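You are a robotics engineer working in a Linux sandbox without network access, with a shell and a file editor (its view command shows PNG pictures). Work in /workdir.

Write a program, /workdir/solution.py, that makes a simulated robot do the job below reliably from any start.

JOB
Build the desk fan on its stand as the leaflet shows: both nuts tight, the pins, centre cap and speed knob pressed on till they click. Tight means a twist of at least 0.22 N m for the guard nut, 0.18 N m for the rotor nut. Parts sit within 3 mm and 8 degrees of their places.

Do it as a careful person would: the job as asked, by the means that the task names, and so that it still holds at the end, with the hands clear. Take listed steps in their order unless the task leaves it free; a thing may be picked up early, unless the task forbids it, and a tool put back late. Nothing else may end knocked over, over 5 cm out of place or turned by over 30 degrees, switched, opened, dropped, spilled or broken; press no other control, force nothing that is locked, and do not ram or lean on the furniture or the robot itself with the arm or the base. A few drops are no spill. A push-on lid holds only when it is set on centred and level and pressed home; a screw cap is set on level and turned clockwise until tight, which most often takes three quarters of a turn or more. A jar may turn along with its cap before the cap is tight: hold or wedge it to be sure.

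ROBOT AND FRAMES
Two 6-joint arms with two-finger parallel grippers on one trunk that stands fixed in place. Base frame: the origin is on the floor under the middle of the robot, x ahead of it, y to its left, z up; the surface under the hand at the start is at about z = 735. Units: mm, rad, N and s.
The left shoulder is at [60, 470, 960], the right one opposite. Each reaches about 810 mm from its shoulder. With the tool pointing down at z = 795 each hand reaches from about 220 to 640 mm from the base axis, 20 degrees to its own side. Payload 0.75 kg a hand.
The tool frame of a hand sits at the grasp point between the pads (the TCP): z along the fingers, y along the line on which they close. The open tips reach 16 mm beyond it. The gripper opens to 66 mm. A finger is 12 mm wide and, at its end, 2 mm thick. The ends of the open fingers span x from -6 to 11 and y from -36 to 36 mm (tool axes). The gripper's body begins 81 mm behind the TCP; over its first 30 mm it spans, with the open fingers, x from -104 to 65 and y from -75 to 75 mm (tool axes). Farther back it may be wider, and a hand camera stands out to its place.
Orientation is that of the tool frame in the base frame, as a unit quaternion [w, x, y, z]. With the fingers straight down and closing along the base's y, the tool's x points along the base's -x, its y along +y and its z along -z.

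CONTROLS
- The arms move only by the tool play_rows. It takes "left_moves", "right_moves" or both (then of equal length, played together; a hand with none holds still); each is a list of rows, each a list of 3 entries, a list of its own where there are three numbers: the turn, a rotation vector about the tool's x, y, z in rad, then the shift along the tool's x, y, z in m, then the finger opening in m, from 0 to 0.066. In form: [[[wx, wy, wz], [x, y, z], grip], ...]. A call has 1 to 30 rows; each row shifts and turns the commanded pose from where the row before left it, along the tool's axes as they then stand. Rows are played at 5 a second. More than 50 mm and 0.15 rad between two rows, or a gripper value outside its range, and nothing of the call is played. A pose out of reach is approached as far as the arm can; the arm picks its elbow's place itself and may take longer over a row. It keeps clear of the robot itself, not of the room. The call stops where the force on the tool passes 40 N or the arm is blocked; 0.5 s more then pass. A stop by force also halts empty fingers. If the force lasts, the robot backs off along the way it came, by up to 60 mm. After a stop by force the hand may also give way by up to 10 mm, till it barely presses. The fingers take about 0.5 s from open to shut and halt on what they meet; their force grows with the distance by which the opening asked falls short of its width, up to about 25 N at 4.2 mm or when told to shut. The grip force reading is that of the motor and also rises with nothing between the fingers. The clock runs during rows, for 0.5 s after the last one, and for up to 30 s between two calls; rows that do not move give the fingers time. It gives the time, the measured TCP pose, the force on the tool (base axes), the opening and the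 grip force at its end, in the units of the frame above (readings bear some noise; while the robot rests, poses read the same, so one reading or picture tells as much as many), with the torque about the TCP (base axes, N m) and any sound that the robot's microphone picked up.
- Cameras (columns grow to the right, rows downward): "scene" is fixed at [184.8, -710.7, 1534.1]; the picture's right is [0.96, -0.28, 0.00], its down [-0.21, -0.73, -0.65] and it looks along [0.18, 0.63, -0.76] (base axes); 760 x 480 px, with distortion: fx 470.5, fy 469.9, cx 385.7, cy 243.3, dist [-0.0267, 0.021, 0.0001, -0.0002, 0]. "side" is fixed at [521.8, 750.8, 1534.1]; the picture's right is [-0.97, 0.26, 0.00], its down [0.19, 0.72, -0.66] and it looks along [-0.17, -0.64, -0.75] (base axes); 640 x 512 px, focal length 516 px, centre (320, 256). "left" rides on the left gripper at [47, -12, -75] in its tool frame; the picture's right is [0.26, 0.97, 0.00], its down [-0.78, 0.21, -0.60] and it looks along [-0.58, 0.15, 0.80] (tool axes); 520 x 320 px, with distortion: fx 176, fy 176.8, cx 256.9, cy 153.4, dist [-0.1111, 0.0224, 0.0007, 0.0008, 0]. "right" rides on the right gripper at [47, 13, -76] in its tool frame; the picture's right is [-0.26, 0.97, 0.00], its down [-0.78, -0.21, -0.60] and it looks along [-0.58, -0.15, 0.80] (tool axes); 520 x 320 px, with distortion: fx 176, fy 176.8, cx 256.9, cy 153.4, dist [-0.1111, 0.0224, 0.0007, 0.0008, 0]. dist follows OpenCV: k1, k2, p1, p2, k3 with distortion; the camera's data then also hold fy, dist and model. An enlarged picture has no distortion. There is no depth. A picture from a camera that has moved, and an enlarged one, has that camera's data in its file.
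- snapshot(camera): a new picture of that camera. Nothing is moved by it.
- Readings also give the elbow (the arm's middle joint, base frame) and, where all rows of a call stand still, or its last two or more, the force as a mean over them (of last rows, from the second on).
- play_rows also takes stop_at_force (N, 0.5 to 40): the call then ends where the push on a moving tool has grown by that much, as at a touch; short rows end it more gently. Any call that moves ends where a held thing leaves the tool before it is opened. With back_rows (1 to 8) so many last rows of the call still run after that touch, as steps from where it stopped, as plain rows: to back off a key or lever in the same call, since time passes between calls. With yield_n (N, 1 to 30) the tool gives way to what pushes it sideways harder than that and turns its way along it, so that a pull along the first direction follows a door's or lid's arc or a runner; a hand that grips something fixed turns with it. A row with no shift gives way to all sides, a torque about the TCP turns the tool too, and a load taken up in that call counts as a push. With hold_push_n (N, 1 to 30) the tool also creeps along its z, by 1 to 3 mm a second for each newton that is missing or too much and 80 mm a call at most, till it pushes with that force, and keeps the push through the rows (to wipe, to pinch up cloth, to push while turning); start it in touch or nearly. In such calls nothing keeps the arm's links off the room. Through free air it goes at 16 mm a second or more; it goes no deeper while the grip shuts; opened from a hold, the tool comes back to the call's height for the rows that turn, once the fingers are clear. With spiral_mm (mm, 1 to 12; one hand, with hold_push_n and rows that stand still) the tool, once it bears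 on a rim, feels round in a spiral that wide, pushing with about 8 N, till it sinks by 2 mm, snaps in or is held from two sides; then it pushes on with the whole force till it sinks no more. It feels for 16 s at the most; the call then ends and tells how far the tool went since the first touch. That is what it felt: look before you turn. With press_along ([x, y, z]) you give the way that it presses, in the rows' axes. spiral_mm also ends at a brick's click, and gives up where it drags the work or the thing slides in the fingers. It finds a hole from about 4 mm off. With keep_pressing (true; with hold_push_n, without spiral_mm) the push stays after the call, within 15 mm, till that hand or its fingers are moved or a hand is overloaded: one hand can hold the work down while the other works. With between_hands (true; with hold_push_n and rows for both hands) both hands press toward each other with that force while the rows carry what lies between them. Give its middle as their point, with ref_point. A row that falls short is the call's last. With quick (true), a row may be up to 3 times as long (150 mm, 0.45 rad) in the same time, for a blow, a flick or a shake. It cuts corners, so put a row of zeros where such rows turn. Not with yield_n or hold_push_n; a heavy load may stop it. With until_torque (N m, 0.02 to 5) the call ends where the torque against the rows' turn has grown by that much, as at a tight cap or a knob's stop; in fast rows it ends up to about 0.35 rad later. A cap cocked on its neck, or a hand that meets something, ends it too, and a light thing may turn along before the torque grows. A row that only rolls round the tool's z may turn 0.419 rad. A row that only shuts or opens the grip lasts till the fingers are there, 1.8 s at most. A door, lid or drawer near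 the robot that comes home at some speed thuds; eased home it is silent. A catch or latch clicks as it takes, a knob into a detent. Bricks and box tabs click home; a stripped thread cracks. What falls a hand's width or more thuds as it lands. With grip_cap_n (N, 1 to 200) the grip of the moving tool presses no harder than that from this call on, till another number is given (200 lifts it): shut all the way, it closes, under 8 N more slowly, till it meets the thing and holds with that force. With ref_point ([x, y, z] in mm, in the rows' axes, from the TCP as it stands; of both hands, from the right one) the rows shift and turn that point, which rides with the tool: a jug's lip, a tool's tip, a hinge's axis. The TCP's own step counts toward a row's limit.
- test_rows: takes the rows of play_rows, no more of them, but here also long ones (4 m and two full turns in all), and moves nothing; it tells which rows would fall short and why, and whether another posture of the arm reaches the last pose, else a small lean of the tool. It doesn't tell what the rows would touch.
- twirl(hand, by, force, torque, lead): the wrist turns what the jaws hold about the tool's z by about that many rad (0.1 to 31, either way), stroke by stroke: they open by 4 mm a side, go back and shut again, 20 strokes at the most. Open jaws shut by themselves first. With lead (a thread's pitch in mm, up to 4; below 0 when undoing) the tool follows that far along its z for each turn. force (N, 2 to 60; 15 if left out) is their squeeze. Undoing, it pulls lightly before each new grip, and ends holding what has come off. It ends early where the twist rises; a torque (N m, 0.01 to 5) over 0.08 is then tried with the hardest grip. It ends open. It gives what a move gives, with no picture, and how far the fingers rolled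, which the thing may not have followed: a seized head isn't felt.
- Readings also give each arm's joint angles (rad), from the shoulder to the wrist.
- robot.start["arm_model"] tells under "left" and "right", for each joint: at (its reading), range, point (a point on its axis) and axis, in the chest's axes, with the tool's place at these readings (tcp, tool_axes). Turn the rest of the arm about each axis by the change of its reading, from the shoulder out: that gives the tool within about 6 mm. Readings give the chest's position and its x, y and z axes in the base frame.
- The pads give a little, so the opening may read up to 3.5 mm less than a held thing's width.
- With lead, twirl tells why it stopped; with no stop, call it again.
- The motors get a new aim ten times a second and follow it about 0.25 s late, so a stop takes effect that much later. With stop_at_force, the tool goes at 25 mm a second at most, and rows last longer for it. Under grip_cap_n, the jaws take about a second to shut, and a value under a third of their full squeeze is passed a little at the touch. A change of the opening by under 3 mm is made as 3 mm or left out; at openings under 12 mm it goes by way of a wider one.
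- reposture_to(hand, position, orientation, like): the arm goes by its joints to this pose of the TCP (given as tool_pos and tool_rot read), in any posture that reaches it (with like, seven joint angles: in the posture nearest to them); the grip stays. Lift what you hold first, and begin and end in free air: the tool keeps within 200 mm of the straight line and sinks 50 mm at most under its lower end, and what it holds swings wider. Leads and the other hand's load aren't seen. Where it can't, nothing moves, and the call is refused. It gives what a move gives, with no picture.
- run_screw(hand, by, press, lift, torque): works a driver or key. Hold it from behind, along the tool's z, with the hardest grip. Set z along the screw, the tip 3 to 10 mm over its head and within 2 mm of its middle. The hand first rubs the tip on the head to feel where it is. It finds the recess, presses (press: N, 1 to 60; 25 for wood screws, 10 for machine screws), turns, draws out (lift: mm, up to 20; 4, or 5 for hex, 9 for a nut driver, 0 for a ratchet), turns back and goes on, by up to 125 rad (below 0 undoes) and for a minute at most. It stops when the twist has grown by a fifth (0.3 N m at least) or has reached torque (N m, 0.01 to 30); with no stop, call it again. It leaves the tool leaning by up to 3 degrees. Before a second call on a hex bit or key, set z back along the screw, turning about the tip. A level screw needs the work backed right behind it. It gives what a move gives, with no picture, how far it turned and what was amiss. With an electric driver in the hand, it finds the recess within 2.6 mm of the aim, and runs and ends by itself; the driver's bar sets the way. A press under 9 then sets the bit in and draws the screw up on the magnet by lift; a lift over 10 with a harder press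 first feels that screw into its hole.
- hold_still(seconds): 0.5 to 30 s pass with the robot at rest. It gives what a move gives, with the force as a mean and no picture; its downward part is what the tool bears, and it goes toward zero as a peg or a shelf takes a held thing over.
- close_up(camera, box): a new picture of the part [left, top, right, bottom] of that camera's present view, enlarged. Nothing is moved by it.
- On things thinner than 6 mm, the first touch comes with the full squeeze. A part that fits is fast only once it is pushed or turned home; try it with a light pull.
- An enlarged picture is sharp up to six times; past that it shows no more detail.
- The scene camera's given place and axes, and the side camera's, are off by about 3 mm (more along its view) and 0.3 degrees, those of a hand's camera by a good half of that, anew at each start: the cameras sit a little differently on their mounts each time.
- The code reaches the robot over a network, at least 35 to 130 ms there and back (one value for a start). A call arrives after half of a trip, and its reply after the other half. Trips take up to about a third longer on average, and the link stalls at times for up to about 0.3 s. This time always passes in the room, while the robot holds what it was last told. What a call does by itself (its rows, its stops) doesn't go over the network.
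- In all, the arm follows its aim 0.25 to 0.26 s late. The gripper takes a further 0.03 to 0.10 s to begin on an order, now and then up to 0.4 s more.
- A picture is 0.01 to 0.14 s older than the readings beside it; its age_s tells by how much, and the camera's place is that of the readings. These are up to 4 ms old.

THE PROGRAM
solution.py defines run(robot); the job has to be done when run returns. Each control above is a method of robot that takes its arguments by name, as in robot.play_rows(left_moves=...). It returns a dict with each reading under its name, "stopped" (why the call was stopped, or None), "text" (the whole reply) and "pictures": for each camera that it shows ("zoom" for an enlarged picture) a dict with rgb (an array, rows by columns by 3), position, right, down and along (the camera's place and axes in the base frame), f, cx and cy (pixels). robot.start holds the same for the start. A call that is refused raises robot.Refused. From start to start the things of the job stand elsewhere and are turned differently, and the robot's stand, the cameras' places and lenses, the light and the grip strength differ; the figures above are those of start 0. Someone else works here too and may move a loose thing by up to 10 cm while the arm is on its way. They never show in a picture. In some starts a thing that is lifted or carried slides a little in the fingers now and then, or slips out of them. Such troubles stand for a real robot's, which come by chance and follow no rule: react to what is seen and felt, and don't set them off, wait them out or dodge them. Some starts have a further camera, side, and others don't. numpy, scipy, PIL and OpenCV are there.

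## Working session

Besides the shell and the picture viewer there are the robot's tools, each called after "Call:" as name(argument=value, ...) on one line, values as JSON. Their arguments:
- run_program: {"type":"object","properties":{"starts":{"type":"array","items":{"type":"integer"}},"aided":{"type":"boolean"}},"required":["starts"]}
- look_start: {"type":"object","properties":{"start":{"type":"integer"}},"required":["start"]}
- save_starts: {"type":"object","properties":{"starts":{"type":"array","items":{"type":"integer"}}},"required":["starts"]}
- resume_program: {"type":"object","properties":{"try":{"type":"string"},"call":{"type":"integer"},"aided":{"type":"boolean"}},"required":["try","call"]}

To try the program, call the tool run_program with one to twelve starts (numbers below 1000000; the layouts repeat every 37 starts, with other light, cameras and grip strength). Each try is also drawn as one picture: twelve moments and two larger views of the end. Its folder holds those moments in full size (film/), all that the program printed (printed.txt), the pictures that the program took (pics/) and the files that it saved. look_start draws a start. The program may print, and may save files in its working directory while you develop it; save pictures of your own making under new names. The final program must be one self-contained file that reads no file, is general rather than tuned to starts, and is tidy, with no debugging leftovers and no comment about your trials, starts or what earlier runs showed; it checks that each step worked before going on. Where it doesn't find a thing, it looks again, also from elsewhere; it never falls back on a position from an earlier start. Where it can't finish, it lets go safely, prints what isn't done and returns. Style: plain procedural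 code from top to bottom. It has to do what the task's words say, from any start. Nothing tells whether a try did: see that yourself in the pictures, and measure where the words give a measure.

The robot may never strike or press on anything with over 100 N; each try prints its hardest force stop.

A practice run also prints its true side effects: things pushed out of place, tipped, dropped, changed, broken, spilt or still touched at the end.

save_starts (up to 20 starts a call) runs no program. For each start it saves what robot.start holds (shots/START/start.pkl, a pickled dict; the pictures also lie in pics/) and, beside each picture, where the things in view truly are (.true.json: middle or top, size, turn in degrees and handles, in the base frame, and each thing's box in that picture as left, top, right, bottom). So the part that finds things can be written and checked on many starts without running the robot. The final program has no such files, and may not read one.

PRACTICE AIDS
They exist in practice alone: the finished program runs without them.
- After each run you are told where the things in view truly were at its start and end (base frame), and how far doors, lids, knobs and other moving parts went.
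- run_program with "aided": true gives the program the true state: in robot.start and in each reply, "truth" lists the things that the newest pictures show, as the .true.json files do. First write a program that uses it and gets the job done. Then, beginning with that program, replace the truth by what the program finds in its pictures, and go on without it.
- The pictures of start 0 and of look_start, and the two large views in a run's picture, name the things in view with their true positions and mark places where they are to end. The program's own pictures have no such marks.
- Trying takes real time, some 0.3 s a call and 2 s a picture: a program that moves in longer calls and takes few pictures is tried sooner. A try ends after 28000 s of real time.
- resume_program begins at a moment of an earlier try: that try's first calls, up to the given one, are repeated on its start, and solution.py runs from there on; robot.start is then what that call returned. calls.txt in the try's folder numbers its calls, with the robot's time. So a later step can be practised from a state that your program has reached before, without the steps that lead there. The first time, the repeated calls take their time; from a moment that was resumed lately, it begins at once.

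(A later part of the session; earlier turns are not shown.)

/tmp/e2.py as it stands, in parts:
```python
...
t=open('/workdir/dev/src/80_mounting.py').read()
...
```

View /workdir/view/a.png

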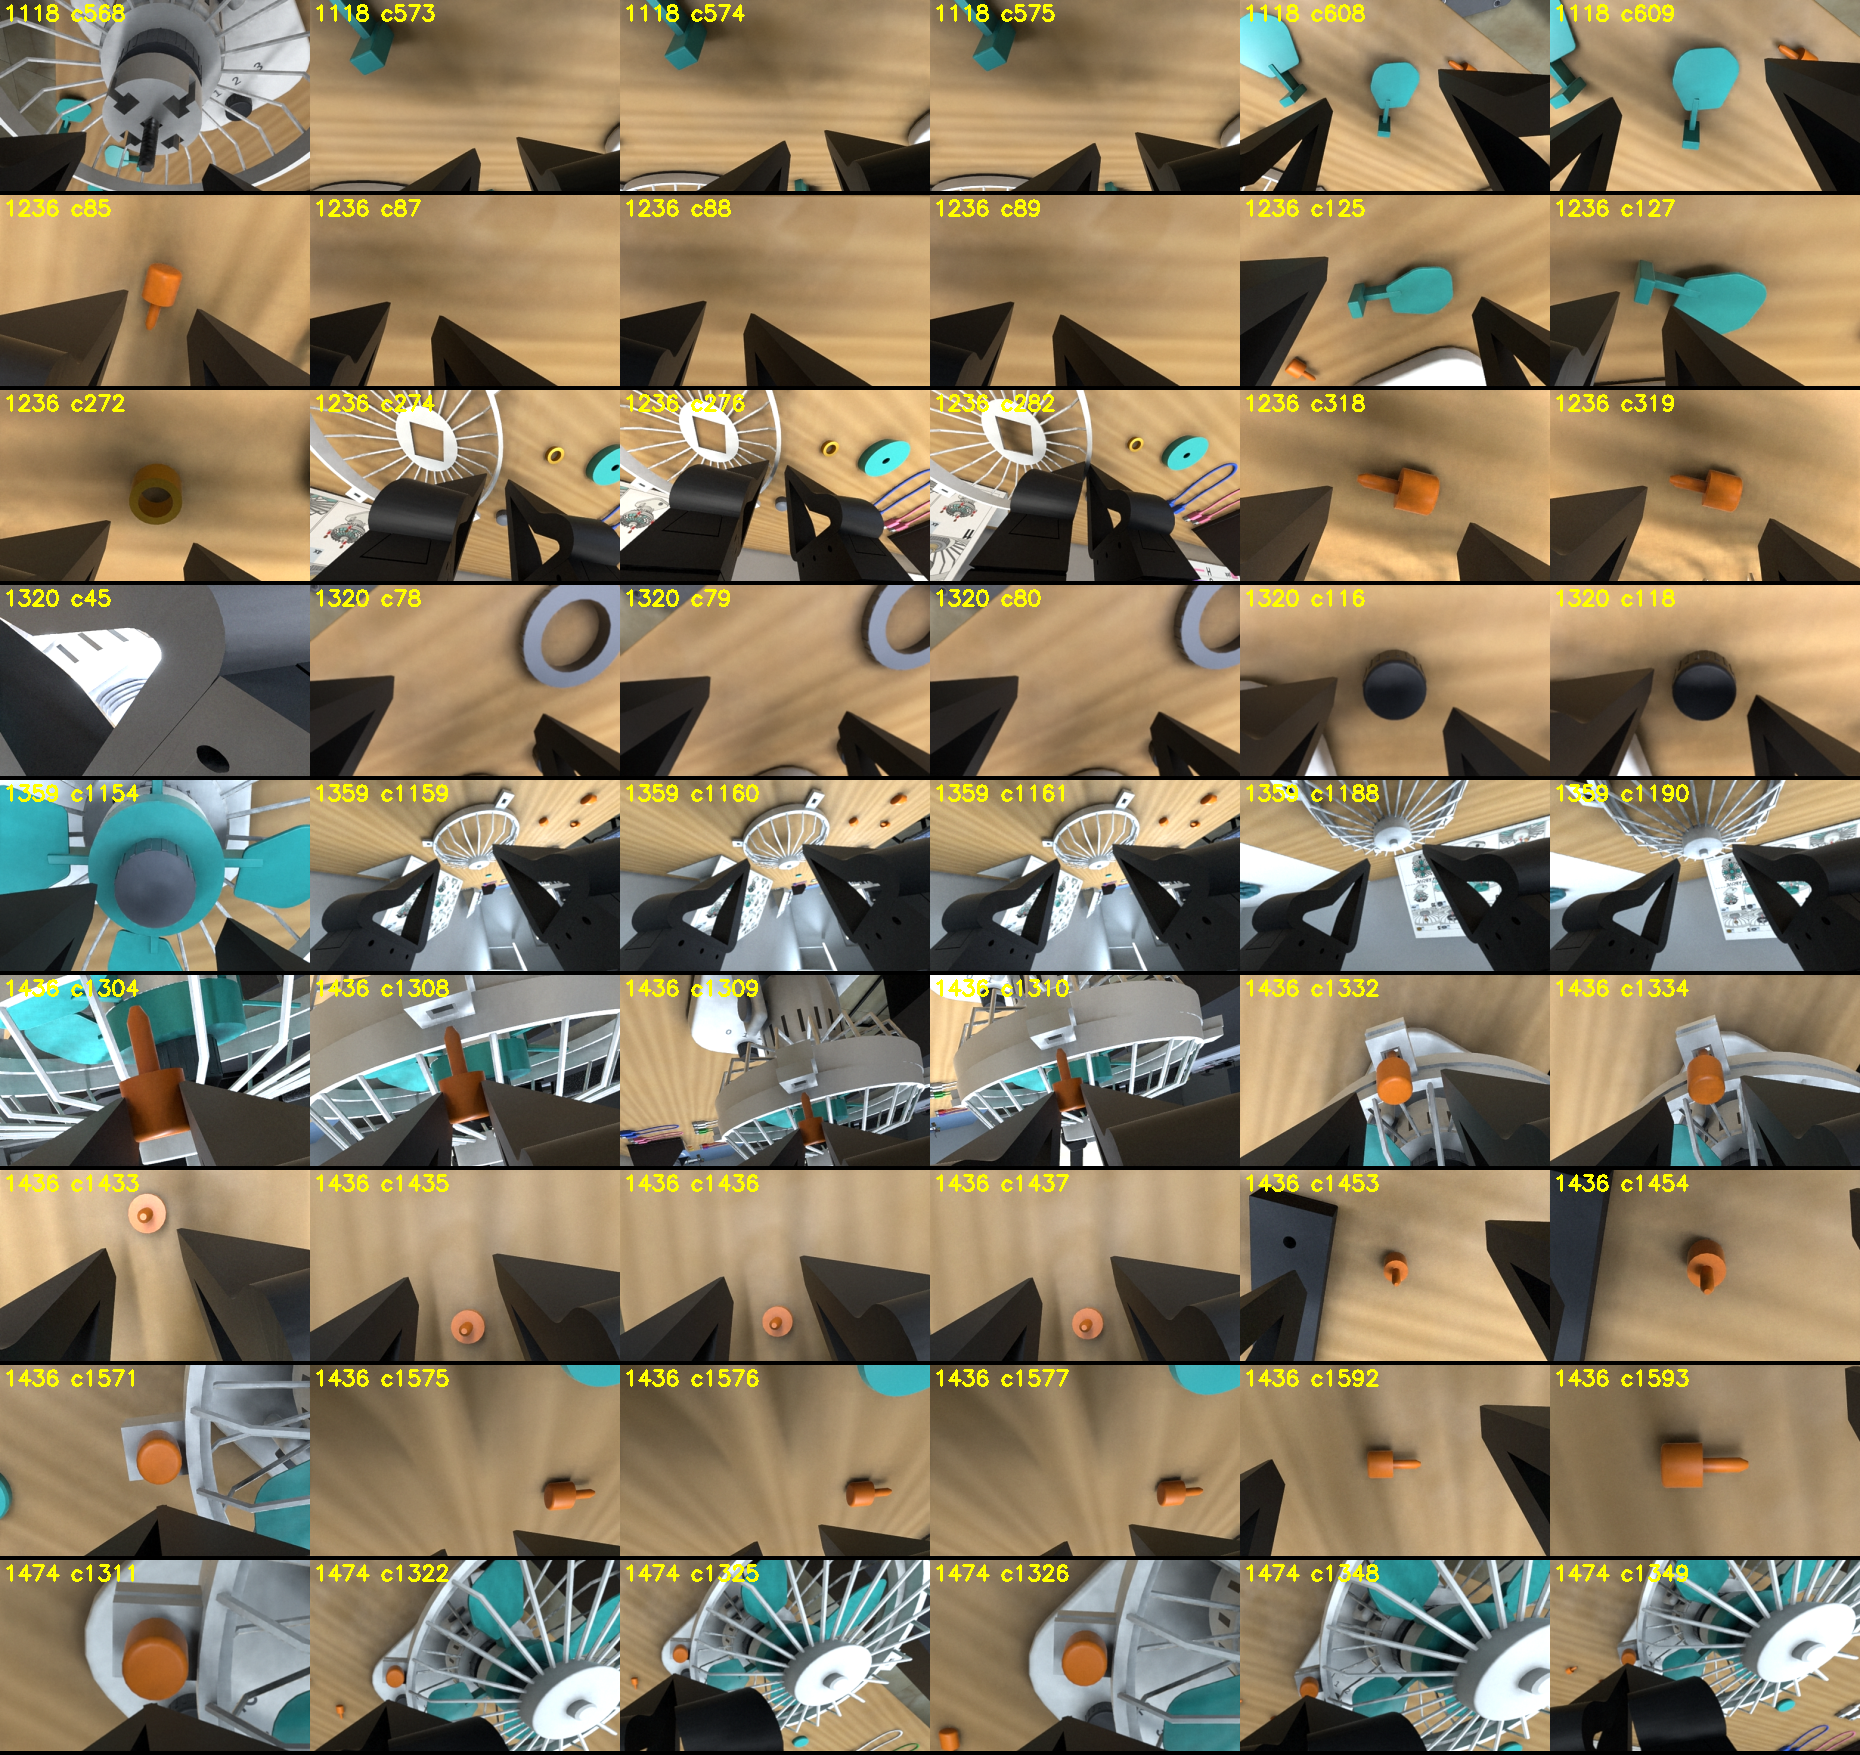

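View /workdir/view/b.png

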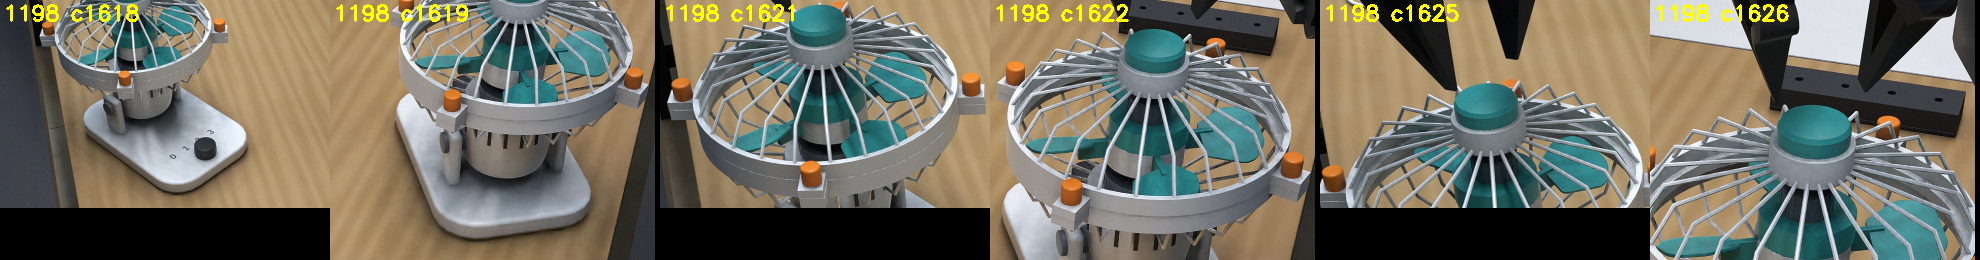

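```bash
cd /workdir && export OMP_NUM_THREADS=1 && dev/Q 067_start1236 3 620 390 274 276 282; sed -n 274,292p runs/067_start1236/calls.txt | tr '\n' ';'; echo; grep -n -i -E "open\(|imwrite|pickle|truth|# dev|say\(|seen\(|checkpoint|traceback|start [0-9]|trial |earlier|TODO" solution.py; grep -n "^import\|^from\|print(" solution.py; python -c "import ast;ast.parse(open('solution.py').read());print('parses')"; cmp solution.py runs/067_start1551/solution.py && echo "identical to the tested file"
```

```text
274 302.5 s close_up;275 304.1 s play_rows;276 304.2 s close_up;277 305.5 s play_rows;278 306.3 s play_rows;279 307.1 s play_rows;280 308.8 s play_rows;281 310.4 s play_rows;282 310.5 s close_up;283 313.7 s play_rows;284 314.7 s play_rows;285 316.3 s play_rows;286 317.7 s play_rows;287 318.7 s play_rows;288 320.1 s play_rows;289 324.0 s play_rows;290 324.1 s close_up;291 324.4 s close_up;292 324.7 s close_up;
2:import itertools
3:from types import SimpleNamespace
5:import cv2
6:import numpy as np
7:from numpy.linalg import norm
8:from scipy.linalg import block_diag
9:from scipy.spatial import ConvexHull
10:from scipy.spatial.transform import Rotation
1383:def footprint(shape, X):
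1392:        cv2.fillConvexPoly(free, footprint(shape, Y), 0)
1393:    (v, u), radius = cv2.minEnclosingCircle(footprint(shape_of(name), X))
1670:        cv2.fillConvexPoly(sure, footprint(shape_of(name), where(name)), 1)
1972:        cv2.fillConvexPoly(free, footprint(SHAPES["rack"], where("rack")), 0)
2569:            print(f"Stopped because {trouble}. Not done: {', '.join(STEPS[done:])}.")
2572:        print("The fan is built.")
2576:        print(f"The hands could not be drawn back: {trouble}.")
parses
identical to the tested file
```

View /workdir/view/a.png

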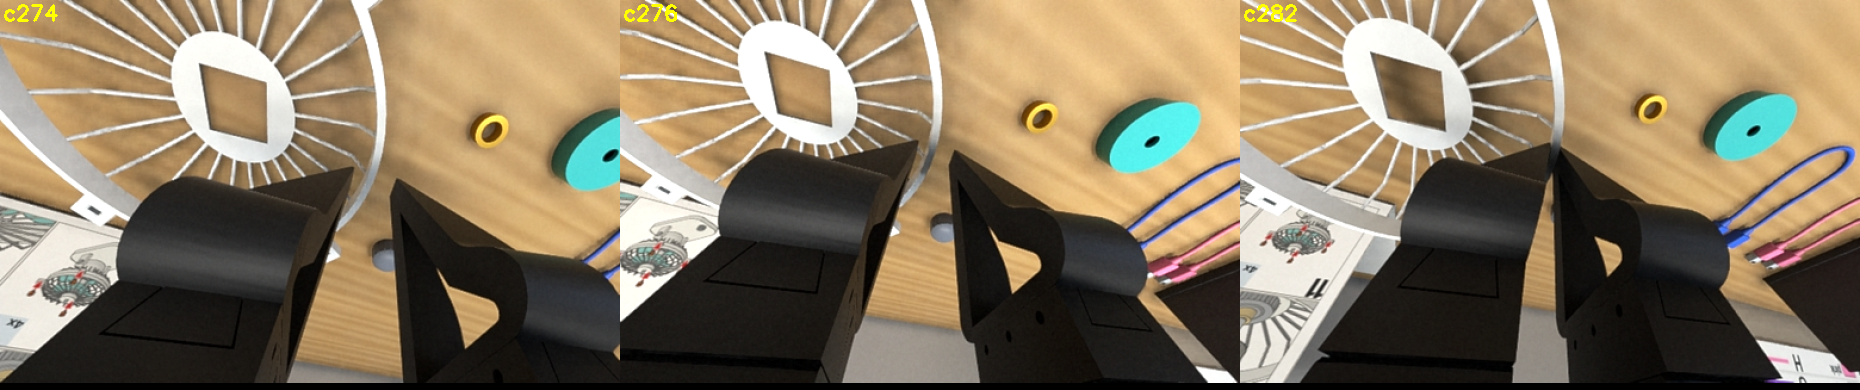

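```bash
cd /workdir && export OMP_NUM_THREADS=1 && dev/Q 067_start1236 7 270 190 290-316
```

```text
(no output)
```

View /workdir/view/a.png

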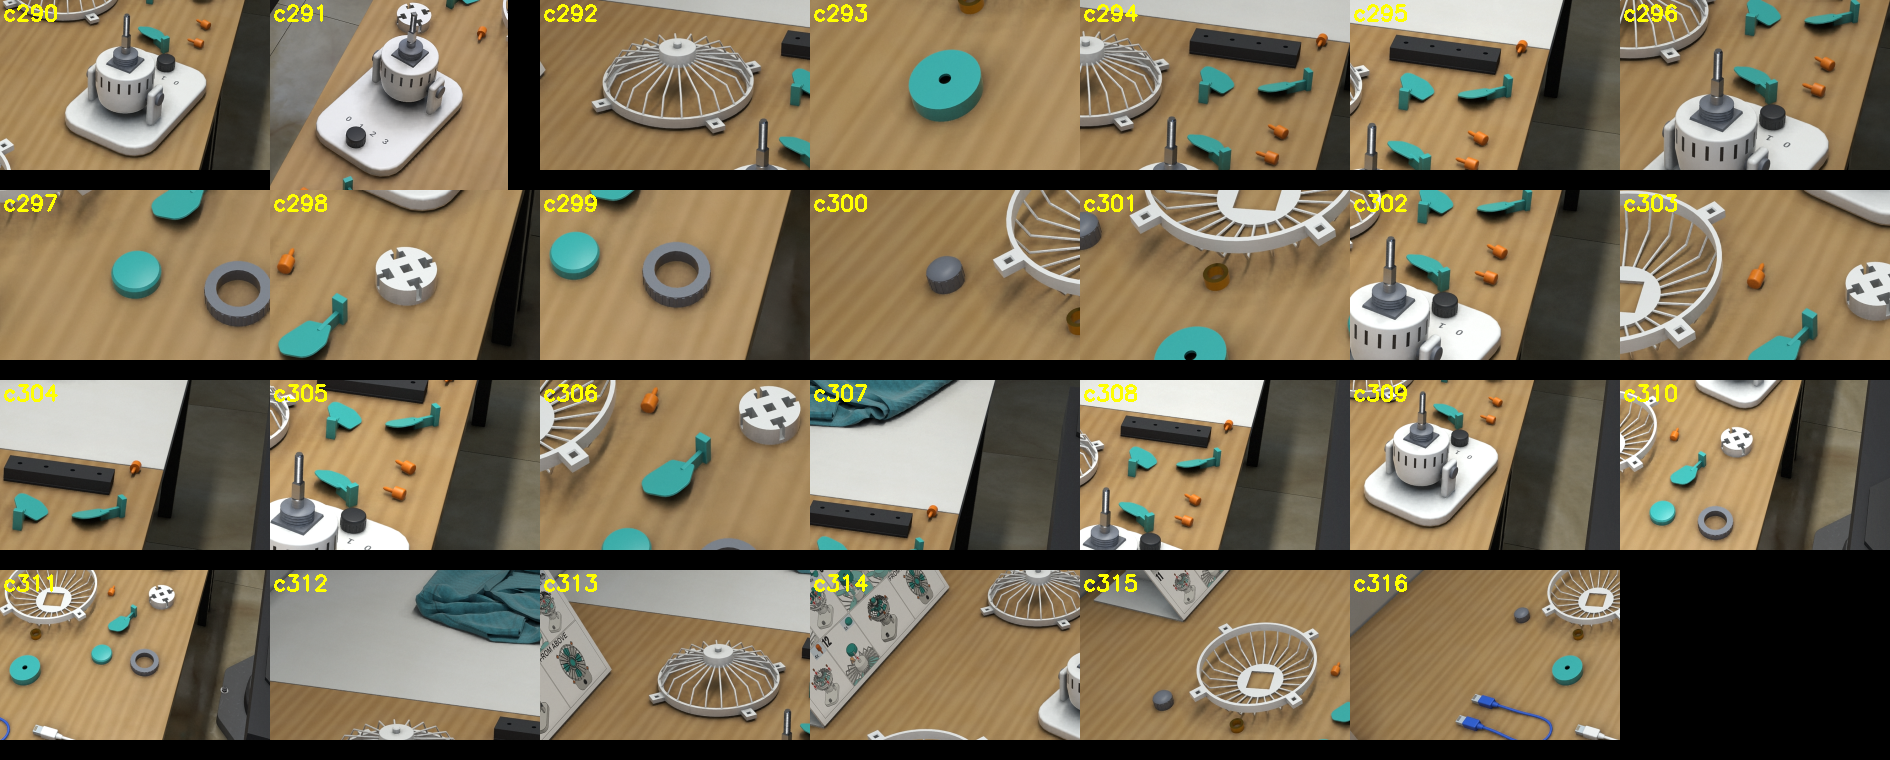

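```bash
cd /workdir && cmp solution.py dev/solution_067.py && echo identical && python3 -c "import ast;t=ast.parse(open('solution.py').read());print('parses; run defined:',any(getattr(n,'name','')=='run' for n in t.body))" && wc -l solution.py && grep -nE "open\(|imwrite|imread|pickle|np\.load|np\.save|truth" solution.py | head
```

```text
identical
parses; run defined: True
2576 solution.py
```

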